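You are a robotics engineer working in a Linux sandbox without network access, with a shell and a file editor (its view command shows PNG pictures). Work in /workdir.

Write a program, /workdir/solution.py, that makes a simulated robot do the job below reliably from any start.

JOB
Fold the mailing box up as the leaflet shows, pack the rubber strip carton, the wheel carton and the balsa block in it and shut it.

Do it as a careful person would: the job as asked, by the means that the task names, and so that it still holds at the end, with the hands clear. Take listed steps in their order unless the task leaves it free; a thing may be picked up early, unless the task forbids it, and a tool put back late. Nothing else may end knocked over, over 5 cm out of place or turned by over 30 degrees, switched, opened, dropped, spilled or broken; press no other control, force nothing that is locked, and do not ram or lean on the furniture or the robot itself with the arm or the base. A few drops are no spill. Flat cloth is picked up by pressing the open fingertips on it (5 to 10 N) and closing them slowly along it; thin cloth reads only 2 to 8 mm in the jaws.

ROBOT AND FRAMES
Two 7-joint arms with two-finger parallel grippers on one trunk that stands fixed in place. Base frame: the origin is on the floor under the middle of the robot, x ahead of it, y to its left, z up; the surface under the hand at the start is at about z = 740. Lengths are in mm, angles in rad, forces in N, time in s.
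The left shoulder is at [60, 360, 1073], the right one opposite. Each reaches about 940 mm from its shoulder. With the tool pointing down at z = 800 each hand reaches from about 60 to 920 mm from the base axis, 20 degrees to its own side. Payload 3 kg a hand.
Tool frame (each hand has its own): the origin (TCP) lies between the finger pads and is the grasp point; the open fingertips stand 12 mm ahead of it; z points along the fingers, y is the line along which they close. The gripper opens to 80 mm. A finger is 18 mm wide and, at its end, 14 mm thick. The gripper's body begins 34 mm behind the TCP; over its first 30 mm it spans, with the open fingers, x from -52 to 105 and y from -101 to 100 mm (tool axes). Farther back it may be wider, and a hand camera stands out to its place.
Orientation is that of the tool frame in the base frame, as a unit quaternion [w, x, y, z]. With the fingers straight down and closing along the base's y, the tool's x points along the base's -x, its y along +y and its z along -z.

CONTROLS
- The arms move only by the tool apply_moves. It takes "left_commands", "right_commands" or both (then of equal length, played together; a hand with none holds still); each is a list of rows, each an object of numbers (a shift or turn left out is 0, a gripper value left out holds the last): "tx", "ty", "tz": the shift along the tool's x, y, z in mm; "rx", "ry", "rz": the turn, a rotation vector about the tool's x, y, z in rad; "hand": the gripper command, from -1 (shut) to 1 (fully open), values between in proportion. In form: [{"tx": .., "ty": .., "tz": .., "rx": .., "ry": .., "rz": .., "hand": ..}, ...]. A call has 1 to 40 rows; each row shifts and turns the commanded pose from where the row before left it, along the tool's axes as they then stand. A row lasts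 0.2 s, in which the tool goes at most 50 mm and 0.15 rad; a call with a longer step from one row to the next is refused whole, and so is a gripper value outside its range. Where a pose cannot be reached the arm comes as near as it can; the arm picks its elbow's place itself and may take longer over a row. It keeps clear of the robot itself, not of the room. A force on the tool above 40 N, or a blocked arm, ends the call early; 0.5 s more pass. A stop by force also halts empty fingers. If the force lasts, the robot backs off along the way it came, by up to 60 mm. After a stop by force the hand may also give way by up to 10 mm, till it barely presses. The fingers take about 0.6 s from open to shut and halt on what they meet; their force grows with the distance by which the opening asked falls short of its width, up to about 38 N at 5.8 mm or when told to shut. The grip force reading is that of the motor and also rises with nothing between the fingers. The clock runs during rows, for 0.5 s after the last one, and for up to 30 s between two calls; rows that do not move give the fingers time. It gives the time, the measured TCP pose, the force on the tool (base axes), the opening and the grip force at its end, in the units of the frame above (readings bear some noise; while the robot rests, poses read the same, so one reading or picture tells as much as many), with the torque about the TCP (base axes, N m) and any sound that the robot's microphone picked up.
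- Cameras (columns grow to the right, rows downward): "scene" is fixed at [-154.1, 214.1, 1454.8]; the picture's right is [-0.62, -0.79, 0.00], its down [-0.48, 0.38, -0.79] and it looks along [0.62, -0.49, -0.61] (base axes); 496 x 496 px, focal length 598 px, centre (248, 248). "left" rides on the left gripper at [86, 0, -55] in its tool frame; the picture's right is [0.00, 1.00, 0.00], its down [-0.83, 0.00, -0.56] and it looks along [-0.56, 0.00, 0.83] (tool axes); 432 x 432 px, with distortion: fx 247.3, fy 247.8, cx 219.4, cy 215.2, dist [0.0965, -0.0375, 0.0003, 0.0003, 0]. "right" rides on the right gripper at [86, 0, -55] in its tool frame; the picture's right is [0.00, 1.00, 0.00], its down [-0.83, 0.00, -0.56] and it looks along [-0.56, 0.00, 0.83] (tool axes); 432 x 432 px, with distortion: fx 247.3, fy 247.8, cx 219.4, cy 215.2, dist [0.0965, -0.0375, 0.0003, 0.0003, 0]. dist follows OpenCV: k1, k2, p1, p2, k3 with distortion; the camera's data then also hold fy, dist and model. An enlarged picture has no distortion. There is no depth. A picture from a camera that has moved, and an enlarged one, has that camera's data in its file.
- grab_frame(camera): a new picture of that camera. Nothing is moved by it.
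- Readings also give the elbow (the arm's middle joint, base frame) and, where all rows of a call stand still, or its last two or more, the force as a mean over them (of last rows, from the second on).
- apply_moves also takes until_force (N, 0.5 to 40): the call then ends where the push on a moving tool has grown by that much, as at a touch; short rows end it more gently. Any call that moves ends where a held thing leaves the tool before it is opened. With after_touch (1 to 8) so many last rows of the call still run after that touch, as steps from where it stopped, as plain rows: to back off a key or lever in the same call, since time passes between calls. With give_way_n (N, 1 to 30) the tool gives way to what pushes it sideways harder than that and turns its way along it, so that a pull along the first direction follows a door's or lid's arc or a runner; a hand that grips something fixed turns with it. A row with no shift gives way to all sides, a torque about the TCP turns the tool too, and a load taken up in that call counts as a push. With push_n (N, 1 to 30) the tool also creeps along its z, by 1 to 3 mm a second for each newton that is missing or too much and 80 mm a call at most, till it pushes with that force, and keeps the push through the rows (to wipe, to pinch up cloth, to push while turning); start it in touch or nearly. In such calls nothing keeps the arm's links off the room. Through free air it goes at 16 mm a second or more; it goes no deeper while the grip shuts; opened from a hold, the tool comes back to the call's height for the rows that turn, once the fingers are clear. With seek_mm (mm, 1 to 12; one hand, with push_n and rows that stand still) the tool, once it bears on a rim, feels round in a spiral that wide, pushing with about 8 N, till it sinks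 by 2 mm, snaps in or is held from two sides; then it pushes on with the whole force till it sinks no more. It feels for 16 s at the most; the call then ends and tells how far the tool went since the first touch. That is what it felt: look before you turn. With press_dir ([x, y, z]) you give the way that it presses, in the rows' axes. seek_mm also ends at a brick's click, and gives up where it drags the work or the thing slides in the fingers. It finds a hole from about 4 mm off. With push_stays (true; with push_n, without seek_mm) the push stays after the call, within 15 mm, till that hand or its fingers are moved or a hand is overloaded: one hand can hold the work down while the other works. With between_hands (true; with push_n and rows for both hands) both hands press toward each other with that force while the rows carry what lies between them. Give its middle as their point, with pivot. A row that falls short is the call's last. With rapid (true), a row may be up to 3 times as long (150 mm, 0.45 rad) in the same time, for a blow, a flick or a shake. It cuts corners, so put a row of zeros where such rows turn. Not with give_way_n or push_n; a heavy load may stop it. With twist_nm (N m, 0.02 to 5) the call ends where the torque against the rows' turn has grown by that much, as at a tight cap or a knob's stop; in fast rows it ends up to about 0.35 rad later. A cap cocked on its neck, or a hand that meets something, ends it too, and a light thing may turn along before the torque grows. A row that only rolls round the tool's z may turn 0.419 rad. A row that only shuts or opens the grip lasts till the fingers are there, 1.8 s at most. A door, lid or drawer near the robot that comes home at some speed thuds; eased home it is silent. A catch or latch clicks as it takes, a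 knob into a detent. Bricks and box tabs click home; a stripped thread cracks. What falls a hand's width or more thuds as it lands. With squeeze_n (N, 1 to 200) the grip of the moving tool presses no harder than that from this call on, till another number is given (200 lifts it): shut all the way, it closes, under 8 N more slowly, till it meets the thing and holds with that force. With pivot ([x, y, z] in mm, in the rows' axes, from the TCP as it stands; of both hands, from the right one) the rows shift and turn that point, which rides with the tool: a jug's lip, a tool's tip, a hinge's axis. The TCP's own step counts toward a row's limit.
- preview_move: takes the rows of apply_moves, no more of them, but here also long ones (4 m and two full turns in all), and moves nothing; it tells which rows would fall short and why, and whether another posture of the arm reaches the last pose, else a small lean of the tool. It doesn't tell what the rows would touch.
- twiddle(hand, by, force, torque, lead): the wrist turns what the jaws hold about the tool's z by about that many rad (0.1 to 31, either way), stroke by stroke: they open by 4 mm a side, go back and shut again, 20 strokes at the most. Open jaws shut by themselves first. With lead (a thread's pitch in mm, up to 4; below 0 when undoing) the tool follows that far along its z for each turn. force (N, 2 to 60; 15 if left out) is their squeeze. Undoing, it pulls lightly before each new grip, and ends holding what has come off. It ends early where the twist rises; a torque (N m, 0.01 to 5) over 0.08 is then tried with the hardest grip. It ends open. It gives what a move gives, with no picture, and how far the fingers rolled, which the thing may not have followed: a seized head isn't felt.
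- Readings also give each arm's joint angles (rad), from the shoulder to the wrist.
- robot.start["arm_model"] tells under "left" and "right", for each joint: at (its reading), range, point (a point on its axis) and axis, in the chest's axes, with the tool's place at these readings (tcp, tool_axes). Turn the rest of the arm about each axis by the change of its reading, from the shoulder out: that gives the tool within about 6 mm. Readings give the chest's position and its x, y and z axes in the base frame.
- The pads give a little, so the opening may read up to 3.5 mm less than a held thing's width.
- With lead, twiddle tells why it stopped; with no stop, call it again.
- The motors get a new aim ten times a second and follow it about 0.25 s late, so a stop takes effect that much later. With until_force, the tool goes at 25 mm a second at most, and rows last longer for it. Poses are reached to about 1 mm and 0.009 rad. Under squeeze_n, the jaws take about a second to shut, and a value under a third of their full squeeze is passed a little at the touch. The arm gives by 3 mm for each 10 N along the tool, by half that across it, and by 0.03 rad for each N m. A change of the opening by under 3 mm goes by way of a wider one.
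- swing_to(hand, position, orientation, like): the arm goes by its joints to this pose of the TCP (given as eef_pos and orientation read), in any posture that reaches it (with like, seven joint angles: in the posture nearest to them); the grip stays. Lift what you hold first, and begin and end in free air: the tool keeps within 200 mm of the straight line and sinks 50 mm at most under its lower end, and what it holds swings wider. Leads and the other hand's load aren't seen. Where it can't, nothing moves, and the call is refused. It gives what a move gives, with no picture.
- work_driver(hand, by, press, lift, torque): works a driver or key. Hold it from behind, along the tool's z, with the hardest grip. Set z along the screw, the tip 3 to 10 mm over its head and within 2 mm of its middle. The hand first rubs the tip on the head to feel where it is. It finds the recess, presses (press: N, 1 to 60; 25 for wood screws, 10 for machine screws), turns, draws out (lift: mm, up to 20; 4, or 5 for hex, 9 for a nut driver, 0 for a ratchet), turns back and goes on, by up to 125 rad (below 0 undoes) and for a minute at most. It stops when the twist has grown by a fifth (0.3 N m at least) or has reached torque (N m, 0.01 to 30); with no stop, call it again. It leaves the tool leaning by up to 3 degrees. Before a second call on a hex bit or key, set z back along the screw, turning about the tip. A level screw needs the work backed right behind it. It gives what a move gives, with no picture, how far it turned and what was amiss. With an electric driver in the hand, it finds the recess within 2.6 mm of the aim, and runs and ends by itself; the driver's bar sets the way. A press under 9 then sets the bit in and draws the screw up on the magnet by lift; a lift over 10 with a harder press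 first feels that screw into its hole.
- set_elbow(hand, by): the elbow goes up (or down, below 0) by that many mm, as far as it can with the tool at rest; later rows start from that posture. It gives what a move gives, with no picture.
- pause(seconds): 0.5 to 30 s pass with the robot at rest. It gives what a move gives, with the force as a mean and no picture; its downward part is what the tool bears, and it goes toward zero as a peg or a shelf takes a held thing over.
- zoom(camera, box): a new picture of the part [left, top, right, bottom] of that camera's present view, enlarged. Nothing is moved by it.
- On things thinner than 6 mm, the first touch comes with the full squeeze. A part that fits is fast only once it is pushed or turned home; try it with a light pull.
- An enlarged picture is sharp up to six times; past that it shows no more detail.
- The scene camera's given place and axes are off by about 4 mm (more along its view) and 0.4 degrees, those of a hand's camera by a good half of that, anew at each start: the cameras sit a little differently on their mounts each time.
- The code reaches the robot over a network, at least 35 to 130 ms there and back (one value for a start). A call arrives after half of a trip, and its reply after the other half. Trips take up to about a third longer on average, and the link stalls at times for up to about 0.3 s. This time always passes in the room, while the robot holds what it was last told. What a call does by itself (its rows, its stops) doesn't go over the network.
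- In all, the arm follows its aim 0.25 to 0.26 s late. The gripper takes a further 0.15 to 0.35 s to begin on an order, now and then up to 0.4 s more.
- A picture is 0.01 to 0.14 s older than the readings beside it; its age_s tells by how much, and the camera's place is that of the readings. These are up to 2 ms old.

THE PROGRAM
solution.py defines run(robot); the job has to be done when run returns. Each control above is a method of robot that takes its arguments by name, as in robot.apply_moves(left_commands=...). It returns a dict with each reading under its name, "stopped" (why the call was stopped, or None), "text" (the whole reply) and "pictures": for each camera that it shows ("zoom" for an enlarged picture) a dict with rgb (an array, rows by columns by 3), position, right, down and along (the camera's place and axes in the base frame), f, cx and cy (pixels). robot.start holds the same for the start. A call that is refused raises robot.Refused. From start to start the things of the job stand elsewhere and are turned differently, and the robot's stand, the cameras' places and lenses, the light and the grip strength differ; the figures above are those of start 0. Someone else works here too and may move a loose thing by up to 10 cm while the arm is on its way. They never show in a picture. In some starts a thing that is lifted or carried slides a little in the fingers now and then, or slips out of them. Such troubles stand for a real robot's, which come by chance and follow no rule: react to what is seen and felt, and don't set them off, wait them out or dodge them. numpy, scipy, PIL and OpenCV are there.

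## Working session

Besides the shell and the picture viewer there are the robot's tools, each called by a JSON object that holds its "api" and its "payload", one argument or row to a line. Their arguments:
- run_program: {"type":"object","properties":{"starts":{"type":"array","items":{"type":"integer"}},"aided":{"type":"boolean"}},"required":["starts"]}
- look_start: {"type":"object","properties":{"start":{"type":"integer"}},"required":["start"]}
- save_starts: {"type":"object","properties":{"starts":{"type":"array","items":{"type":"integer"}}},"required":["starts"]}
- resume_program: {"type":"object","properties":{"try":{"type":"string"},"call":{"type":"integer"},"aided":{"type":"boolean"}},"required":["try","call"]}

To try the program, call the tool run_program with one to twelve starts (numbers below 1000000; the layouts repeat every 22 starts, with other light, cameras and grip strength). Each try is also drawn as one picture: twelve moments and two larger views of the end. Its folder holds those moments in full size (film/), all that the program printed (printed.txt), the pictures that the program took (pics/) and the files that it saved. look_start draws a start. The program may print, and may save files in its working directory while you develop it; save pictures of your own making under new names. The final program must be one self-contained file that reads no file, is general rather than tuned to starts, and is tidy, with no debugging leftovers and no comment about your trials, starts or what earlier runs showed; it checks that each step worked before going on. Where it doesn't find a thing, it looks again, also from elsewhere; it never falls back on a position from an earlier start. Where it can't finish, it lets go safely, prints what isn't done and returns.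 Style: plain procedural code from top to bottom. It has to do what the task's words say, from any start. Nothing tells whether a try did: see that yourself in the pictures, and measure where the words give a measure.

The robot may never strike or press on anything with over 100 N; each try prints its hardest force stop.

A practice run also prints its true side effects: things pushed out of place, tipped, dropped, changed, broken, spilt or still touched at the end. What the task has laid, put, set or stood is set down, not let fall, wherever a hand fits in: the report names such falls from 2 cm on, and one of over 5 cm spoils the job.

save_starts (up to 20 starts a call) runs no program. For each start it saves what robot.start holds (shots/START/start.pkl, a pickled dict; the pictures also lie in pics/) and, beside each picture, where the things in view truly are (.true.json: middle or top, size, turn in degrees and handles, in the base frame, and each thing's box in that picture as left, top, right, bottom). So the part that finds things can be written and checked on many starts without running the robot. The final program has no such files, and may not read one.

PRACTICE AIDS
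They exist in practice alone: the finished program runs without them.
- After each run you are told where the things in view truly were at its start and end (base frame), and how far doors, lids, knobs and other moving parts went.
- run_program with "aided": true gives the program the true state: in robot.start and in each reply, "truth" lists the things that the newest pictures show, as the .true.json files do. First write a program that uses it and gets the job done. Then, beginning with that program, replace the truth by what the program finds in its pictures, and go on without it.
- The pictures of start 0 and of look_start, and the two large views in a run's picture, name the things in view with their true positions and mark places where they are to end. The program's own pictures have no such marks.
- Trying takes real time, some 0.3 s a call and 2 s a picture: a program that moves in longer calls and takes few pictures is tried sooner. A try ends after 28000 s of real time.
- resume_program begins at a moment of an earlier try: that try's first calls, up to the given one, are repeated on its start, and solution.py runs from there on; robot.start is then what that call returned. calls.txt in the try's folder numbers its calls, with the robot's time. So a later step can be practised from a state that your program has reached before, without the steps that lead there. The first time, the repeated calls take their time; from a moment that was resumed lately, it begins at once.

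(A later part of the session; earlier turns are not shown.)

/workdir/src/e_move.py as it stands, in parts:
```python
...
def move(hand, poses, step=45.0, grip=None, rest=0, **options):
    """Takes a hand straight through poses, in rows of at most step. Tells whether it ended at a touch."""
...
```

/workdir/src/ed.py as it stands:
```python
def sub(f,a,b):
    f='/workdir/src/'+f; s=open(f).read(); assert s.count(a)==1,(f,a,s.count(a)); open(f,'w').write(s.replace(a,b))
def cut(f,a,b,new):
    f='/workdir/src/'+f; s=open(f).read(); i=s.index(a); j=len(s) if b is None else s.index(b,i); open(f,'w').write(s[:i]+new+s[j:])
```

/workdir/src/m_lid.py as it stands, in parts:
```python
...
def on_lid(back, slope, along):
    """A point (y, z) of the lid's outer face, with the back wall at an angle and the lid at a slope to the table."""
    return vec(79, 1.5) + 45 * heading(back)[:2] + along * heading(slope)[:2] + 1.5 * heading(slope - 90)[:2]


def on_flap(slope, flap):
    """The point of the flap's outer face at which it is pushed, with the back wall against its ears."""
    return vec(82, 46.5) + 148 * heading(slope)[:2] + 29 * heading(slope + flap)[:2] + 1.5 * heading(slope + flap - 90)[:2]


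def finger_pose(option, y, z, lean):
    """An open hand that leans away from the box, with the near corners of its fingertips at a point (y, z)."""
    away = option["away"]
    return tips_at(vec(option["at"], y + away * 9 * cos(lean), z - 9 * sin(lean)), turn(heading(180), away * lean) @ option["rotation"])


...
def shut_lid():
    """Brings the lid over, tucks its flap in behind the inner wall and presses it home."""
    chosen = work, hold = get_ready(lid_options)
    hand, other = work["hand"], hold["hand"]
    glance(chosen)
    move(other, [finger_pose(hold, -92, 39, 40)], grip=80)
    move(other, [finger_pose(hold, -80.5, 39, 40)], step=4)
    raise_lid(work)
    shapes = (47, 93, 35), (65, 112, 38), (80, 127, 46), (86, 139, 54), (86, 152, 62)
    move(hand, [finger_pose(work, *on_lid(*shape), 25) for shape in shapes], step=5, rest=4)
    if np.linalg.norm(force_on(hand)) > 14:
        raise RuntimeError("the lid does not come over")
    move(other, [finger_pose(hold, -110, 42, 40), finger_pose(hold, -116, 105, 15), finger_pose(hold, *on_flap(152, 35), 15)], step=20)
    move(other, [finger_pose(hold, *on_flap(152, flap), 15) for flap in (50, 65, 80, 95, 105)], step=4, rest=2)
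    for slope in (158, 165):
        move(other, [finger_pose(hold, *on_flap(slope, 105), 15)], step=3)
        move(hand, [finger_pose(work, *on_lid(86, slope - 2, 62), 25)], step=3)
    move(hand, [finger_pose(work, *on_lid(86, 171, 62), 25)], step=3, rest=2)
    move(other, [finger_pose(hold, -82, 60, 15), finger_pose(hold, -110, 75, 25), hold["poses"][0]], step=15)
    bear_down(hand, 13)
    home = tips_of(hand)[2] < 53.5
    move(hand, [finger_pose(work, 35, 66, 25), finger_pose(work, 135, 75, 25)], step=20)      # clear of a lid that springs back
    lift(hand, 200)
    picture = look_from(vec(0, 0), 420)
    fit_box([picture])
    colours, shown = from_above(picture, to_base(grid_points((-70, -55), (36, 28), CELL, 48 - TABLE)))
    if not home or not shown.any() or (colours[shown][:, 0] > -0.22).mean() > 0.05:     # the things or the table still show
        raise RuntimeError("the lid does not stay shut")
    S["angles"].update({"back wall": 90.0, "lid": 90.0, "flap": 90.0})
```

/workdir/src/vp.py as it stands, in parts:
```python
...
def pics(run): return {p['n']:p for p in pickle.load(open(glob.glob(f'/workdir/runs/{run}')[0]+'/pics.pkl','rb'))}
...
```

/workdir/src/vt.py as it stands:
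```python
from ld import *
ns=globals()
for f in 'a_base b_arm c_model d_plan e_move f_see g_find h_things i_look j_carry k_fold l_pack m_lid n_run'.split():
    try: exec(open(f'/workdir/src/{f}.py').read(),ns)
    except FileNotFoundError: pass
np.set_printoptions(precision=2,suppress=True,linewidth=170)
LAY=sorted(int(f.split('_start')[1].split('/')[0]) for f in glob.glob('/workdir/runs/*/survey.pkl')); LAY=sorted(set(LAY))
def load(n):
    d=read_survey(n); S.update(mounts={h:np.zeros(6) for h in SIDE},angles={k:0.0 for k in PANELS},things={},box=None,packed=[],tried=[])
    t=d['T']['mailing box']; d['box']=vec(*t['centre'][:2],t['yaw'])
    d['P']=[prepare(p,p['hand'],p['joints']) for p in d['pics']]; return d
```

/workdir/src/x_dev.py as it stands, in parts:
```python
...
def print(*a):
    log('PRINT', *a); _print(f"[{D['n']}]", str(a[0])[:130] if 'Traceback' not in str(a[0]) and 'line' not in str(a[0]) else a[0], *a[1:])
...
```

```bash
cd /workdir/src; cat lg; for s in 25 29 30; do echo "## $s"; n=$(grep "shut the lid" ../runs/072_start$s/log.txt | head -1 | sed 's/\[\([0-9]*\) .*/\1/'); ./lg 072_start$s $n $((n+32)) 171 | cut -c1-175 | sed 's/LS.*IW[0-9]* //' ; done
```

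```text
#!/bin/sh
# lg RUN FROM TO [width] [sed-expr to drop]: compact log between call numbers; angles only when changed
python3 - "$@" <<'P'
import sys,re
run,a,b=sys.argv[1],int(sys.argv[2]),int(sys.argv[3]); w=int(sys.argv[4]) if len(sys.argv)>4 else 170
last={}
for l in open(f'/workdir/runs/{run}/log.txt'):
    m=re.match(r'\[(\d+) \d+s\]',l)
    if not m or not a<=int(m[1])<=b: continue
    l=m[1]+l[m.end():].rstrip()
    for x,y in (('box off',''),('other F','o'),(' tilt 0',''),(' z 0',''),(' z 1',''),(' . ',' '),(' tips','')): l=l.replace(x,y)
    if ' F [' in l:
        def f(m):
            if last.get(m[1])==m[2]: return ''
            last[m[1]]=m[2]; return m[0]
        l=re.sub(r'\b(LS|RS|LF|RF|LB|RB|FW|WT|IW|BW|LID|LW|RW|FL)(-?\d+)',f,l)
        l=re.sub(r'-?\d+\.\d*',lambda m:str(round(float(m[0]))) ,l) if w!=171 else l
    print(re.sub(r' +',' ',l).replace('[ ','[').replace(' ]',']')[:w])
P
## 25
374 fit True (82, 99) moved [-7.8 -1.1 -2.7] [-0.1 0.3] yaw -0.0
374 angle flap 58.0 score 0.19 | LW97 RW102 FL57
374 done crease the flap cpu 2 LW97 RW102 FL57 [-0.1 0.3] yaw -0.0
374 ===== 14 shut the lid
374 CARRY [493.2 158.8 19.] [495. -15. 0.]
374 go l90@-96,28 r-
376 fit True (31, 32) moved [-0.4 0.9 -0.2] [-0. -0.7] yaw 0.1
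377 l [-96.2 29.7 72.6] F [-0.1 0. -0.1] w 29.9 | o [0.3 0.2 0.] | LW97 RW102 FL57 | [-0. -0.7] yaw 0.1
378 l [-96.9 27.4 22.] F [-0.2 -0.8 0.5] w 29.9 | o [0.1 0.3 0.5] | | [-0. -0.7] yaw 0.1
379 l [-96.7 28.3 21.9] F [-0.2 0.5 0.] w 2.6 | o [-0.2 -0.5 -0.6] | FW90 | [-0. -0.7] yaw 0.1
380 l [-137.3 -108.8 22.5] F [-2.1 0.2 -0.2] w 2.6 | o [-0.7 0.1 0.] | LS90 | [-54.7 -166.9] yaw -18.9
381 l [-96.2 27.5 22.4] F [-0.5 -0.4 0.1] w 29.4 | o [0.7 0.5 0.6] | | [1. -1.] yaw 0.0
383 l [-99. 29.9 129.2] F [0.3 0. -0.5] w 29.4 | o [-0.5 -1.1 0.2] | | [1. -1.] yaw 0.0
383 go r0@0,120 l-
386 fit True (114, 134) moved [0. 0.3 0.4] [1. -1.3] yaw -0.4
386 go l90@125 r-90@25
390 fit True (82, 122) moved [-0.3 0. -0.2] [1.3 -1.3] yaw -0.2
391 r [24.4 -98.2 32.] F [1.2 0.8 -0.2] w 79.8 | o [-0.5 0.4 -0.2] | FL56 | [1.3 -1.3] yaw -0.2
392 r [25.5 -86.6 32.3] F [0.2 1.1 -0.4] w 79.8 | o [0.3 -0.1 -0.5] | | [1.3 1.7] yaw -0.2
393 l [124.8 313.5 20.9] F [-0.3 -0.5 0.5] w 79.9 | o [-0.6 0. -0.3] | | [1.3 1.7] yaw -0.2
394 l [125.3 284.4 26.4] F [-0.3 1.9 0.] w 79.9 | o [0.3 -2.7 -0.2] | FL87 | [-0.7 0.7] yaw -0.2
395 l [125.8 164.9 149.9] F [1. 2.1 2.9] w 79.9 | o [0.5 -2.4 -0.2] | LID63 FL96 | [-0.7 0.7] yaw -0.2
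396 l [125.4 315.1 50.5] F [-0.6 0.7 -0.6] w 79.9 | o [-0. -0.2 0.8] | LID26 FL58 | [-0.7 1.7] yaw -0.2
397 l [126.1 134.9 119.] F [0.1 1.7 -0.5] w 79.9 | o [0.8 -1.7 -0.1] | LID76 FL57 | [-0.7 1.7] yaw -0.2 tilt 1
398 l [125.2 139.2 6.4] F [-0.2 0.5 0.5] w 79.9 | o [0.5 -1. -0.3] | BW4 LID69 | [-2.7 1.7] yaw -0.2
399 l [126.1 135.2 6.] F [-0.3 1.6 0.1] w 79.9 | o [0.5 -1.7 -0.8] | LID71 | [-2.7 0.7] yaw -0.2
400 l [126. 133. 5.6] F [0.5 2.5 0.] w 79.9 | o [0.5 -2.6 0.] | BW6 LID69 | [-2.7 -0.3] yaw -0.2
401 l [125.9 131.4 5.8] F [1.4 6.7 1.] w 79.8 | o [-0.4 -5.3 0.5] | | [-2.7 -1.3] yaw -0.2
402 l [125. 87.2 49.4] F [0.3 2.9 -0.4] w 79.9 | o [0.8 -2.9 0.4] | IW98 BW83 LID53 | [-2.7 -0.3] yaw -0.2
403 l [125.8 131. 65.5] F [0.3 0.6 -0.2] w 79.9 | o [-0.1 -1.4 -0.9] | FW89 BW39 LID42 | [-2.7 1.7] yaw -0.2
404 l [124.5 36.6 72.8] F [0.1 1.3 0.7] w 79.9 | o [-0.1 -0.6 -0.4] | RB93 FW90 BW85 LID68 | [-1.7 1.7] yaw -0.2
405 r [24.8 -85.9 112.] F [-0.8 0.4 -0.7] w 79.8 | o [-0.6 -0.1 1.5] | RB90 FW89 BW83 | [-2.7 -1.3] yaw -1.2
406 r [25. -65.2 85.5] F [0.6 -3.3 0.6] w 79.8 | o [-1.2 3.5 2.2] | RB89 BW84 LID69 FL96 | [-2.7 3.7] yaw -1.2
## 29
373 fit True (88, 99) moved [-5. -0.8 -1.4] [1.1 0.5] yaw 0.3
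373 angle flap 61.0 score 0.29 | LW98 RW102 FL59
373 done crease the flap cpu 2 LW98 RW102 FL59 [1.1 0.5] yaw 0.3
373 ===== 14 shut the lid
373 go l90@125 r-90@25
378 fit True (97, 148) moved [-1.7 1.3 0.] [1.9 -1.5] yaw 0.2
379 r [23.2 -99.1 33.7] F [-0.3 0.2 0.2] w 79.6 | o [-0.3 0.5 0.] | LW98 RW102 FL59 | [1.9 -1.5] yaw 0.2
380 r [24.4 -87.8 33.4] F [0.4 -1.5 -0.4] w 79.6 | o [0.9 0.3 0.2] | FW90 | [1.5 -0.2] yaw 0.2
381 l [125.9 313. 23.5] F [0.2 -0. -0.1] w 79.8 | o [0.1 -0.3 0.2] | | [2. 0.7] yaw 0.2
382 l [125.9 283.2 27.4] F [-0.6 1.7 -0.4] w 79.8 | o [0.4 -1.5 0.1] | FL87 | [1. -1.] yaw 0.2
383 l [125.5 164.4 150.3] F [0.1 1.1 2.3] w 79.8 | o [0.8 -1.8 -0.2] | LID62 FL97 | [0.2 -0.5] yaw -0.8
384 l [124.6 314.6 50.3] F [-0.8 0. 0.6] w 79.8 | o [-0.4 0. 1.] | LID25 FL59 | [0.7 0.3] yaw 0.2
385 l [124.3 134.3 119.] F [0.5 0.2 0.3] w 79.8 | o [0.5 -0.7 -0.9] | LID77 | [0.7 0.3] yaw -0.8
386 l [125.3 138.8 5.] F [-0. 0.7 -1.5] w 79.8 | o [-0. -0.1 -0.2] | BW6 LID66 | [-0.7 -0.] yaw 0.2
387 l [125.3 134.3 5.] F [0.5 1.5 -0.1] w 79.8 | o [-0.9 -1.6 0.1] | LID68 RW101 | [-2.1 -0.4] yaw 0.2
388 l [125.5 132.4 4.8] F [0.6 2.9 0.] w 79.8 | o [-0.8 -2.9 -0.4] | LID69 | [-2.6 -1.3] yaw -0.8
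389 l [125.8 130.2 4.8] F [1.1 3.9 0.8] w 80.0 | o [-0.8 -3.8 0.5] | | [-2.2 -2.6] yaw -0.8
390 l [125.7 128.1 4.5] F [0.7 6.7 0.1] w 80.0 | o [-1.4 -5.7 -0.1] | BW7 | [-1.8 -4.] yaw -0.8
391 l [124.8 86.5 49.5] F [-0.3 2.1 1.2] w 79.9 | o [-0.2 -3. -0.9] | BW82 LID50 | [-2.6 -1.3] yaw -0.8
392 l [126.1 130.9 65.1] F [-0.3 0.3 0.] w 79.8 | o [-0.5 -0.5 0.7] | FW89 BW40 LID39 | [-1.6 0.5] yaw -0.8
393 l [126. 37.2 74.2] F [-0.2 0.3 0.3] w 79.8 | o [0.7 -1.8 -0.1] | FW90 BW86 LID65 | [-1.1 1.3] yaw -0.8
394 r [24.6 -86.7 110.4] F [-0.1 0.6 0.] w 79.6 | o [0.5 -0.1 0.9] | FW89 BW84 LID67 | [-0.7 -0.] yaw -1.8
395 r [24.9 -66.6 85.6] F [-1. -2.4 0.4] w 79.6 | o [-0.2 3.2 0.9] | RB89 LID68 FL96 | [-1.4 2.7] yaw -1.8
396 r [24.6 -69. 71.7] F [-0.8 -1.3 0.3] w 79.6 | o [-1. -0.1 0.6] | LID74 FL77 | [-2.2 13.5] yaw 0.2
397 l [126.9 35.6 70.5] F [0.7 2. 2.2] w 79.8 | o [-0.6 -1.9 0.8] | LID75 FL73 | [-2.6 14.8] yaw 0.2
398 r [24.6 -71.1 54.7] F [-0. -1. 1.] w 79.6 | o [-0. -0.4 0.4] | LID80 FL71 | [-2.4 17.1] yaw 0.2
399 l [125.9 31.8 63.1] F [0.5 0.4 1.6] w 79.8 | o [0.9 -0.5 -0.2] | BW86 LID82 FL63 | [-2.4 17.1] yaw 0.2
400 l [125.7 29.4 56.7] F [0.5 -1.2 4.3] w 79.8 | o [-0.1 -0.8 -0.7] | RB90 BW88 LID86 FL45 | [-2.4 17.1] yaw 0.2
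401 r [26.1 -119.2 124.4] F [-0.5 -0.1 -0.2] w 79.6 | o [0.3 0.2 5.2] | FW90 BW89 FL44 | [-2.4 17.1] yaw 0.2
402 l [125.6 28.9 55.5] F [-0.2 -0.3 6.8] w 79.9 | o [1.4 0.2 -0.9] | LID87 FL40 | [-2.4 17.1] yaw 0.2
403 l [125.8 28.9 54.8] F [0.3 0.2 11.6] w 79.9 | o [0.5 0.3 -0.3] | FL35 | [-2.4 17.1] yaw 0.2
404 l [125.4 143.5 71.6] F [0.2 -0.6 0.1] w 79.9 | o [-0.1 -0.3 0.8] | RB89 FW89 BW55 LID55 FL48 | [1.2 33.5] yaw 5.2
## 30
405 fit True (80, 97) moved [-9.5 1.2 -3.5] [1.1 0.1] yaw 0.3
405 angle flap 58.0 score 0.16 | LW96 RW100 FL57
405 done crease the flap cpu 4 LW96 RW100 FL57 [1.1 0.1] yaw 0.3
405 ===== 14 shut the lid
405 go l90@125 r-90@25
409 fit True (77, 123) moved [0. 0.1 -0.2] [1.1 -0.] yaw 0.5
410 r [25.5 -97.7 33.3] F [0.2 -0.4 0.8] w 79.9 | o [-0.2 -0.9 0.2] | LW96 RW100 FL57 | [1.1 -0.] yaw 0.5
411 r [25.8 -86.9 33.3] F [0.9 -0.2 0.] w 79.9 | o [0.5 -0.7 -0.3] | | [1. 1.] yaw 0.5
412 l [125.5 314.2 21.] F [-0.7 -0.1 -0.3] w 79.8 | o [-0.5 -0.3 -0.5] | | [1. 1.] yaw 0.5
413 l [125.1 285.3 27.4] F [1.1 1.7 0.4] w 79.7 | o [-0.1 -1. 0.5] | FW90 FL85 | [0.1 -0.1] yaw -0.5
414 l [124.3 166.3 149.8] F [0.4 1.5 1.8] w 79.7 | o [-0.1 -2.5 0.] | LID62 FL95 | [-0.9 -0.2] yaw -0.5
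415 l [124.8 314.3 50.5] F [-0.8 0.7 0.3] w 79.8 | o [0.4 0.4 0.1] | FW89 LID26 FL58 | [-1. 1.8] yaw -0.5
416 l [125.6 134.9 118.8] F [-0.4 1.2 0.3] w 79.8 | o [0.9 -1.4 0.8] | FW90 LID77 | [0.1 0.9] yaw -0.5
417 l [126.5 137.1 5.7] F [0.3 1.1 0.5] w 79.8 | o [0.2 -0.7 -0.4] | BW4 LID70 | [-0.9 0.8] yaw -0.5
418 l [126. 134. 6.7] F [-0.1 2.6 0.2] w 79.8 | o [0.5 -3.8 0.1] | BW6 LID69 | [-0.9 -0.2] yaw -0.5
419 l [125.8 132.5 6.3] F [1.1 3.7 0.1] w 79.7 | o [-1.1 -4.3 -0.4] | | [-0.8 -1.2] yaw -0.5
420 l [126.7 130.9 6.1] F [-0.1 6.4 -1.1] w 79.7 | o [-1. -6. 1.5] | | [-0.7 -2.2] yaw -0.5
421 l [125. 87.6 49.3] F [0.7 1.8 0.9] w 80.0 | o [0. -2.7 0.] | BW81 LID54 FL57 | [-0.8 -1.2] yaw -0.5
422 l [124.3 130.4 65.8] F [-0. 0.6 -0.9] w 80.1 | o [0.1 0.1 -0.1] | FW89 BW40 LID41 | [-0.9 0.8] yaw -0.5
423 l [124.9 36.3 72.8] F [-0.5 0.5 0.5] w 80.1 | o [-0.5 -0.6 -0.1] | BW84 LID68 | [0.1 0.9] yaw -0.5
424 r [25.4 -87.5 115.1] F [0.6 1. 0.1] w 79.7 | o [-0. -1.2 0.9] | RB90 | [0.1 -0.1] yaw -1.5
425 r [25.2 -67.1 86.4] F [0.8 -2.4 0.1] w 79.7 | o [-0.3 2. 1.5] | RB89 LID69 FL94 | [-0. 1.9] yaw -1.5
426 r [25.4 -70.4 71.3] F [-0.2 -1.1 1.] w 79.8 | o [0.2 0.2 -1.2] | BW85 LID75 RW99 FL71 | [-1. 14.9] yaw 0.5
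427 l [125.3 34.5 69.3] F [1.9 0.5 1.] w 79.6 | o [-0.5 0.1 0.1] | LID77 FL65 | [-1. 14.9] yaw 0.5
428 r [25.2 -71.1 53.8] F [-0.3 -0.9 0.9] w 79.8 | o [0.7 0.1 -0.5] | BW86 LID82 FL64 | [-2.4 18.8] yaw 0.5
429 l [124.8 30.8 62.1] F [-0.1 -0.3 1.1] w 80.0 | o [0.6 0.1 0.2] | BW87 LID83 FL58 | [-2.4 18.8] yaw 0.5
430 l [124.7 28.8 56.5] F [-1. -0.7 6.2] w 80.0 | o [0.2 0.5 -0.6] | RB90 BW89 LID87 FL42 | [-2.4 18.8] yaw 0.5
431 r [25.9 -117.1 125.] F [-0.6 -0. 0.1] w 79.8 | o [0.1 -0.8 5.8] | LID86 FL40 | [-2.4 18.8] yaw 0.5
432 l [125. 28.7 55.3] F [0.7 -0.3 9.8] w 80.0 | o [-0.7 0.2 0.1] | LID87 FL36 | [-2.4 18.8] yaw 0.5
433 l [125.1 28.6 54.9] F [-0. 0.5 10.7] w 79.9 | o [0.1 -0.3 0.1] | FL34 | [-2.4 18.8] yaw 0.5
434 l [124. 143.9 71.7] F [-1.3 0.8 0.8] w 79.9 | o [-0.8 -0.4 0.7] | RB89 BW55 LID54 FL47 | [1.5 34.1] yaw 5.5
436 l [125.5 144.2 202.4] F [0.6 -0.4 -0.7] w 79.9 | o [0.3 -0.5 -0.1] | LID50 | [1.5 34.1] yaw 4.5
436 go l90@0,0 r-
```

```bash
cd /workdir/src; cat > /tmp/e.py <<'E'
exec(open('ed.py').read())
cut('m_lid.py','''    move(other, [finger_pose(hold, *on_flap(152, flap), 15) for''','''    move(other, [finger_pose(hold, -82, 60, 15)''','''    shapes = (152, 50), (152, 65), (151, 80), (150, 95), (150, 106)
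    move(other, [finger_pose(hold, *on_flap(*shape), 15) for shape in shapes], step=4, rest=2)
    for slope in range(152, 167, 2):            # the lid is pressed down ahead of the flap's finger, or that would push the box away
        move(hand, [finger_pose(work, *on_lid(86, slope + 3, 62), 25)], step=3)
        move(other, [finger_pose(hold, *on_flap(slope, 106), 15)], step=3)
    move(hand, [finger_pose(work, *on_lid(86, 172, 62), 25)], step=3, rest=2)
''')
E
python3 /tmp/e.py; ./mkd ../runs/072_start29/state14.pkl "D['stop']=15" "attempt0=attempt
def experiment():
    S['failures']=0; shut_lid(); withdraw()"
```

```text
resume at call 373 after crease the flap
```

{"api": "resume_program", "payload": {
  "try": "072_start29",
  "call": 373,
  "aided": true
}}

```text
start 29: the program ran to its end; ended at 783 s after 50 calls; force stops 0; side effects: none; picture: runs/073_start29/film.png
truly, at the start (base frame, mm): mailing box middle [571.0, 80.0, 741.0], turned 27.0 degrees; rubber strip carton middle [788.0, 122.0, 754.0], turned -59.0 degrees; mailing box inside top [570.0, 81.0, 743.0], turned 27.0 degrees; wheel carton middle [846.0, -42.0, 753.0], turned 134.0 degrees; balsa block middle [753.0, -106.0, 752.0], turned 84.0 degrees; mailing box lid middle [480.0, 256.0, 741.0], turned to 0.0 degrees (shut 90.0, open 0.0); mailing box back wall middle [525.0, 170.0, 741.0], turned to -0.0 degrees (shut 90.0, open 0.0); mailing box left lid wing middle [382.0, 209.0, 741.0], turned to 0.0 degrees (shut 90.0, open 0.0); mailing box lid flap middle [438.0, 338.0, 741.0], turned to 0.0 degrees (shut 90.0, open 0.0); mailing box right lid wing middle [576.0, 309.0, 741.0], turned to 0.0 degrees (shut 90.0, open 0.0); mailing box left back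 ear middle [419.0, 115.0, 741.0], turned to 0.0 degrees (shut 90.0, open 0.0); mailing box right back ear middle [630.0, 224.0, 741.0], turned to 0.0 degrees (shut 90.0, open 0.0); mailing box inner wall middle [641.0, -56.0, 741.0], turned to 0.0 degrees (shut 90.0, open 0.0); mailing box left front ear middle [513.0, -67.0, 741.0], turned to -0.0 degrees (shut 90.0, open 0.0); mailing box left side middle [465.0, 25.0, 741.0], turned to 0.0 degrees (shut 90.0, open 0.0); mailing box wall top middle [630.0, -33.0, 741.0], turned to -0.0 degrees (shut 90.0, open 0.0)
truly, at the end (base frame, mm): mailing box inside top [590.0, 2.0, 743.0], turned 29.0 degrees; wing strut middle [415.0, 627.0, 775.0], turned -45.0 degrees; tail fin middle [444.0, 605.0, 770.0], turned -45.0 degrees; wing strut middle [390.0, 653.0, 775.0], turned -45.0 degrees; thumb nut middle [391.0, 564.0, 751.0], turned 135.0 degrees; propeller unit middle [326.0, 538.0, 771.0], turned -45.0 degrees; wing pylon middle [351.0, 603.0, 756.0], turned -45.0 degrees; fuselage middle [278.0, 703.0, 797.0], turned -45.0 degrees
truly, parts that move: mailing box lid turns from 90 (shut) to 0 (open) degrees: 0 at the start, -0.2 to 94.6 on the way, 94.6 at the end; mailing box back wall turns from 90 (shut) to 0 (open) degrees: -0 at the start, -0.1 to 87.4 on the way, 87.3 at the end; mailing box left lid wing turns from 90 (shut) to 0 (open) degrees: 0 at the start, 0 to 170 on the way, 98.1 at the end; mailing box lid flap turns from 90 (shut) to 0 (open) degrees: 0 at the start, 0 to 105.2 on the way, 85.1 at the end; mailing box right lid wing turns from 90 (shut) to 0 (open) degrees: 0 at the start, 0 to 169.6 on the way, 100.6 at the end; mailing box left back ear turns from 90 (shut) to 0 (open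) degrees: 0 at the start, -14.9 to 161.4 on the way, 89.4 at the end; mailing box right back ear turns from 90 (shut) to 0 (open) degrees: 0 at the start, -14.8 to 157.8 on the way, 89.4 at the end; mailing box inner wall turns from 90 (shut) to 0 (open) degrees: 0 at the start, -1.4 to 109.1 on the way, 98.7 at the end
t 782.8 LS90 RS90 LF90 RF90 LB89 RB89 FW89 WT80 IW99 BW87 LID95 LW98 RW101 FL85
```

```bash
cd /workdir/src; r=$(ls ../runs | tail -1); ./lg $r 393 430 171 | cut -c1-175 | sed 's/LS.*IW[0-9]* //'
```

```text
393 r [24.8 -86.3 112.2] F [0.1 -0. 0.5] w 79.2 | o [-0.6 1.4 1.4] | BW84 LID68 LW98 RW101 FL59 | [-1.8 0.6] yaw -1.7
394 r [24.8 -65.6 90.3] F [1.3 -4. -0.8] w 79.2 | o [0.4 2.8 2.3] | RB89 BW83 FL98 | [-1.8 0.6] yaw -1.7
395 l [125.3 36.6 72.1] F [0.5 4.9 5.6] w 79.8 | o [-0.2 -3.7 -1.4] | BW84 FL99 | [-1.8 0.6] yaw -1.7
396 r [24.5 -67. 85.6] F [-0.5 -3.2 -0.5] w 79.1 | o [0.7 3.2 2.2] | LID70 | [-1.8 0.6] yaw -1.7
397 l [125.6 35.2 69.7] F [-1.7 4.5 5.6] w 80.1 | o [0.5 -3.8 -1.] | FL100 | [-1.8 0.6] yaw -1.7
398 r [24.9 -68. 80.9] F [0.2 -3.9 -0.9] w 79.1 | o [-0.9 4.3 3.5] | LID72 | [-0.9 0.1] yaw -1.7
399 l [125.9 34.3 68.] F [-1.8 5.7 6.5] w 80.1 | o [0.5 -4.8 -0.3] | BW85 | [-0.9 0.1] yaw -1.7
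400 r [25.9 -69.6 76.4] F [-0.3 -3.4 -0.5] w 79.2 | o [-0.8 4. 4.1] | LID73 FL101 | [-0.9 0.1] yaw -1.7
401 l [126.4 33.8 66.9] F [-0.2 4. 6.5] w 80.1 | o [1. -3.5 -0.7] | LID74 | [-0.9 0.1] yaw -1.7
402 r [25.3 -70.2 71.9] F [-0.6 -3.7 0.3] w 79.1 | o [-0.4 3.2 4.5] | LID75 | [-0.4 1.] yaw -1.7
403 l [126.1 33. 65.5] F [-0. 4.8 7.6] w 80.0 | o [-0. -4.1 -1.] | | [-0.4 1.] yaw -1.7
404 r [25.1 -71.1 66.2] F [-0.7 -4.8 0.3] w 79.2 | o [-0. 3. 5.] | LID77 FL102 | [-0.4 1.] yaw -1.7
405 l [126.2 32.3 64.] F [-0.8 3.6 6.7] w 80.1 | o [0.6 -4.7 -1.] | | [-0.4 1.] yaw -1.7
406 r [25.3 -71.3 60.4] F [-1.9 -3.5 -0.5] w 79.1 | o [0.4 3.2 4.5] | BW86 LID79 FL103 | [-0.4 1.] yaw -1.7
407 l [126.2 31.5 62.1] F [2.3 4.4 6.8] w 79.5 | o [0.3 -4.3 -1.6] | | [-0.4 1.] yaw -1.7
408 r [25.3 -72.1 56.] F [-0.8 -3.4 -0.4] w 79.1 | o [2.5 3.1 5.1] | LID80 | [-0.4 1.] yaw -1.7
409 l [125.9 31. 60.7] F [1.7 5.4 7.6] w 79.6 | o [-0.1 -3.5 -1.4] | LID81 | [-0.4 1.] yaw -1.7
410 r [24.7 -72.4 50.1] F [-0.8 -4.4 -0.6] w 79.1 | o [2.1 2.8 7.5] | LID83 | [-1.3 1.5] yaw -1.7
411 l [125.4 30.2 58.2] F [3.5 4.8 12.3] w 79.5 | o [0. -4.6 -0.8] | BW87 FL105 | [-1.3 1.5] yaw -1.7
412 r [25.7 -117.8 124.6] F [1. 0.7 -0.3] w 79.2 | o [-0.5 1. 4.3] | LID90 FL89 | [-2.7 1.1] yaw -1.7
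413 l [124.2 28.8 51.4] F [-0.1 -0. 2.7] w 79.9 | o [-0.1 -0.3 0.2] | LID93 FL87 | [-2.7 1.1] yaw -1.7
414 l [124.4 28.8 50.] F [-0.5 -1.7 5.7] w 79.9 | o [-0.3 0.3 0.1] | LID95 FL85 | [-2.7 1.1] yaw -1.7
415 l [124.4 28.7 49.7] F [-0.8 1.5 10.2] w 79.9 | o [-0.1 0.4 0.3] | LID94 | [-2.7 1.1] yaw -1.7
416 l [124.4 28.7 49.6] F [-0.8 2.3 12.2] w 80.0 | o [0.9 0.2 0.7] | | [-2.7 1.1] yaw -1.7
417 l [123.7 141.7 69.9] F [0.3 -1. -1.] w 79.9 | o [0.1 -0.5 -0.7] | LID95 | [-2.9 4.7] yaw -0.7
419 l [125.7 142.8 200.3] F [-0.6 0.6 0.] w 79.9 | o [-0.4 -0.5 0.7] | | [-2.9 4.7] yaw -0.7
419 go l-90@0,0 r-
422 fit True (52, 62) moved [-5.2 3.5 -0.6] [-0.1 -0.9] yaw -0.1
422 go l- r-
```

```bash
cd /workdir/src; ./lg 072_start27 44 56 | cut -c1-170 | head -24; echo; grep "=====\|PRINT\|STOP\|thing\|\] go " ../runs/072_start24/log.txt | sed -n '/pack the rubber/,/crease the left/p' | cut -c1-150
```

```text
44 r [-154 -63 1] F [0 0 0] w 0 | o [4 0 19] | LS8 | [6 0] yaw 1
45 r [-150 -62 0] F [0 -1 2] w 0 | o [5 0 17] | | [6 0] yaw 1
46 r [-147 -63 1] F [-2 -1 0] w 0 | o [4 0 18] | | [6 0] yaw 1
47 r [-146 -63 1] F [-8 -4 2] w 0 | o [5 1 18] | | [6 0] yaw 1
48 r [-89 -60 29] F [-2 2 3] w 0 | o [3 1 19] | LS129 | [-2 0] yaw 2
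49 r [-84 -60 25] F [-7 1 7] w 0 | o [6 0 18] | LS138 LF-7 LB-7 | [-2 0] yaw 2
50 r [-83 -60 24] F [-5 0 6] w 0 | o [6 0 18] | LS140 LF-12 LB-12 | [-2 0] yaw 2
51 r [-130 -62 29] F [1 0 0] w 0 | o [4 0 18] | LS83 | [-2 0] yaw 2
53 r [-130 -62 133] F [0 0 0] w 0 | o [5 0 18] | | [-2 0] yaw 2
55 l [7 47 132] F [0 0 -2] w 44 | o [0 0 0] | | [-3 0] yaw 2
55 go l90@0,45 r-
55 PRINT fold up the left side: no safe way for the arms
55 go r90@0,45 l-
55 PRINT fold up the left side: no safe way for the arms
55 go l-90@0,45 r-
55 PRINT fold up the left side: no safe way for the arms
55 go r0@0,45 l-
55 PRINT fold up the left side: no safe way for the arms
55 go l0@0,45 r-
55 PRINT fold up the left side: no safe way for the arms
55 go l-180@0,45 r-
55 PRINT fold up the left side: no safe way for the arms
55 go r90@0,45 l-
55 PRINT fold up the left side: no safe way for the arms

[217 420s] ===== 8 pack the rubber strip carton
[217 420s] go r90@0,0 l-
[220 430s] thing rubber strip carton [698. -30. 108.] score 0.75 err [-1.  0.] -1
[225 439s] STOP apply_moves stopped in row 4 (right hand): the force on the tool changed by as much as was asked; the commanded pose now l
[228 441s] go l0@0,0 r-
[232 452s] thing rubber strip carton [639.8 -46.5 112. ] score 0.73 err [-1.2 -0.5] 0
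[238 466s] STOP apply_moves stopped in row 7 (left hand): the force on the tool changed by as much as was asked; the commanded pose now li
[242 469s] thing rubber strip carton [502.7 246.1 196. ] score 0.94 err [-5.3 -0.9] -1
[242 469s] ===== 9 pack the wheel carton
[242 469s] go l180@0,0 r-
[244 472s] thing wheel carton [ 518. -178.  272.] score 0.61 err [ 0. -1.] -1
[250 486s] STOP apply_moves stopped in row 2 (left hand): the force on the tool changed by as much as was asked; the commanded pose now li
[254 489s] thing wheel carton [484.5 176.1 284. ] score 0.75 err [ 0.5 -0.9] -2
[254 489s] ===== 10 pack the balsa block
[254 489s] go l0@0,0 r-
[256 492s] thing balsa block [470. -58.  88.] score 0.64 err [ 0. -1.] 1
[261 503s] STOP apply_moves stopped in row 6 (left hand): the force on the tool changed by as much as was asked; the commanded pose now li
[263 508s] STOP apply_moves stopped in row 7 (left hand): the force on the tool changed by as much as was asked; the commanded pose now li
[266 511s] PRINT pack the balsa block: the balsa block does not go into its place
[266 511s] go r0@0,120 l-
[270 522s] go l90@0,0 r-
[274 532s] go l180@0,0 r-
[276 539s] thing balsa block [469.4 -56.5  88. ] score 0.63 err [0.4 1.5] 0
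[282 552s] STOP apply_moves stopped in row 7 (left hand): the force on the tool changed by as much as was asked; the commanded pose now li
[286 555s] thing balsa block [546.8 275.    8. ] score 0.84 err [-2.2  1. ] -1
[286 555s] ===== 11 crease the left wing
```

```bash
cd /workdir/src; ./lg 072_start24 244 264 171 | cut -c1-170; cat vp.py; python3 - <<'E'
import pickle
P=pickle.load(open('/workdir/runs/072_start24/pics.pkl','rb'))
for p in P:
    if 240<p['n']<320: t=p['T']['wheel carton']; print(p['n'],t['centre'],t['yaw'],t.get('tilt'),p['T']['mailing box']['centre'])
E
```

```text
244 thing wheel carton [518. -178. 272.] score 0.61 err [0. -1.] -1
245 l [-112.7 -367.7 35.1] F [1.1 -0.6 0.5] w 65.0 | o [-0.6 0.3 -0.5] | LS89 RS90 LF90 RF90 LB95 RB95 FW89 WT80 IW99 | [0. 2.4] yaw -0.3
246 l [-111.8 -366.8 6.5] F [-0.3 -0. -0.7] w 65.0 | o [0.2 -0.6 -0.6] | | [0. 2.4] yaw -0.3
247 l [-111.7 -366.8 7.] F [0.6 -0.5 0.4] w 43.7 | o [0.5 -0.6 1.1] | | [0. 2.4] yaw -0.3
248 l [-45.3 -17.6 65.7] F [0. 0. -0.4] w 43.4 | o [0.8 0.7 0.3] | RB94 FW90 | [16.8 88.1] yaw -6.3
249 l [-44.3 -18. 23.7] F [0.1 -0. -0.3] w 43.4 | o [-0.9 -0.8 0.4] | FW89 | [16.8 88.1] yaw -6.3
250 STOP apply_moves stopped in row 2 (left hand): the force on the tool changed by as much as was asked; the commanded pose now li
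250 l [-44.2 -18. 22.6] F [-0.1 0.2 -0.4] w 43.4 | o [-0.4 -0.2 -0.2] | | [16.8 88.1] yaw -6.3
251 l [-44.3 -17.8 22.6] F [-0.6 -0.1 0.3] w 51.1 | o [0.2 0.1 -0.2] | | [16.8 88.1] yaw -6.3
253 l [-43.6 -17.1 129.8] F [-0.3 -0.7 -0.3] w 51.1 | o [0.6 -0.3 -0.2] | | [16.8 88.1] yaw -6.3
254 thing wheel carton [484.5 176.1 284.] score 0.75 err [0.5 -0.9] -2
254 done pack the wheel carton cpu 2 LS89 RS90 LF90 RF90 LB95 RB94 FW89 WT80 IW99 [16.8 88.1] yaw -6.3
254 ===== 10 pack the balsa block
254 go l0@0,0 r-
256 thing balsa block [470. -58. 88.] score 0.64 err [0. -1.] 1
257 l [-124.3 -238.3 35.6] F [0.2 0.2 0.3] w 55.4 | o [-0. -0.8 0.1] | | [16.8 88.1] yaw -6.3
258 l [-123.4 -237.8 7.7] F [-0.2 -0.3 0.2] w 55.4 | o [-1.6 0.7 -0.8] | | [16.8 88.1] yaw -6.3
259 l [-123.4 -237.7 6.6] F [-0.1 0.6 0.2] w 34.7 | o [-0.6 -0.1 0.] | | [16.8 88.1] yaw -6.3
260 l [31.8 -23.4 64.8] F [-1.3 -0.8 -0.1] w 34.7 | o [0.7 0.2 0.2] | | [16.8 88.1] yaw -6.3
261 STOP apply_moves stopped in row 6 (left hand): the force on the tool changed by as much as was asked; the commanded pose now li
261 l [33.2 -24.4 48.1] F [0.6 -0.7 1.9] w 34.7 | o [-0.1 -0.8 0.5] | | [16.8 88.1] yaw -6.3
262 l [-124.5 -238.8 20.1] F [-0.1 -1.3 0.3] w 34.7 | o [0.2 0.6 0.7] | | [15.9 88.4] yaw -6.3
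263 STOP apply_moves stopped in row 7 (left hand): the force on the tool changed by as much as was asked; the commanded pose now li
263 l [-124.6 -238.3 6.7] F [0.6 -0.1 0.] w 34.7 | o [0. 0. 0.2] | | [15.9 88.4] yaw -6.3
264 l [-124.6 -238.3 6.7] F [-0.5 -0.2 0.9] w 54.5 | o [-0.8 0. 0.4] | | [15.9 88.4] yaw -6.3
import sys; sys.path.insert(0,'/workdir/src')
exec(open('/workdir/src/vt.py').read())
TN={'left wing':'left lid wing','right wing':'right lid wing','flap':'lid flap'}
def pics(run): return {p['n']:p for p in pickle.load(open(glob.glob(f'/workdir/runs/{run}')[0]+'/pics.pkl','rb'))}
def setup(p,true_box=False,true_angles=False):
    S.update(mounts=p['mounts'],angles=dict(p['angles']),things=dict(p['things']),box=None if p['box'] is None else p['box'].copy(),packed=[],tried=[])
    t=p['T'].get('mailing box')
    if true_box: S['box']=vec(*t['centre'][:2],t['yaw'])
    if true_angles:
        for k in PANELS:
            q=p['T'].get('mailing box '+TN.get(k,k))
            if q: S['angles'][k]=q['now']
    return prepare(p,p['hand'],p['joints'])
def overlay(p,P,k=2,edges=True):
    im=cv2.resize(p['rgb'],None,fx=k,fy=k,interpolation=cv2.INTER_CUBIC)
    if edges and S['box'] is not None:
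        E=box_edges(); E=E[unhidden(P,E[:,0])]
        for e,q in zip(E,project(P,to_base(E[:,0]))): cv2.circle(im,tuple(np.round((q+.5)*k*16-8).astype(int)),int(1.2*16),(255,0,0) if e[2].any() else (0,0,255),-1,cv2.LINE_AA,4)
    cv2.putText(im,f"{p['n']} {p['hand']}",(5,20),0,0.7,(0,120,0),2); return im[:int(300*k)]
def state(run,k,n):
    st=pickle.load(open(f'/workdir/runs/{run}/state{k:02d}.pkl','rb')); S.update(st['S'],tried=[]); p=pics(run)[n]; S['readings']={}
    for h in SIDE:
        F=link_frames(h,p['joints'][h])[7]; x,y,z,w=Rotation.from_matrix(F[:3,:3]).as_quat()
        S['readings'].update({h+'_joint angles':p['joints'][h],h+'_eef_pos':F[:3,3],h+'_orientation':[w,x,y,z]})
if __name__=='__main__' and len(sys.argv)>2:
    A=pics(sys.argv[1]); ims=[]
    for n in sys.argv[2:]:
        p=A[int(n)]; ims.append(overlay(p,setup(p,True),1.5))
    save([ims[i:i+2] for i in range(0,len(ims),2)])
242 [518.0, -177.0, 753.0] -87.0 0 [521.0, 208.0, 741.0]
244 [518.0, -177.0, 753.0] -87.0 0 [521.0, 208.0, 741.0]
254 [484.0, 177.0, 753.0] -74.0 0 [513.0, 295.0, 741.0]
256 [484.0, 177.0, 753.0] -74.0 0 [513.0, 295.0, 741.0]
270 [484.0, 177.0, 753.0] -74.0 0 [512.0, 295.0, 741.0]
274 [484.0, 177.0, 753.0] -74.0 0 [512.0, 295.0, 741.0]
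276 [484.0, 177.0, 753.0] -74.0 0 [512.0, 295.0, 741.0]
286 [484.0, 175.0, 753.0] -74.0 0 [513.0, 292.0, 741.0]
288 [484.0, 175.0, 753.0] -74.0 0 [513.0, 292.0, 741.0]
298 [527.0, -25.0, 753.0] -60.0 0 [510.0, 91.0, 741.0]
301 [527.0, -25.0, 753.0] -60.0 0 [510.0, 91.0, 741.0]
302 [527.0, -25.0, 753.0] -60.0 0 [510.0, 91.0, 741.0]
```

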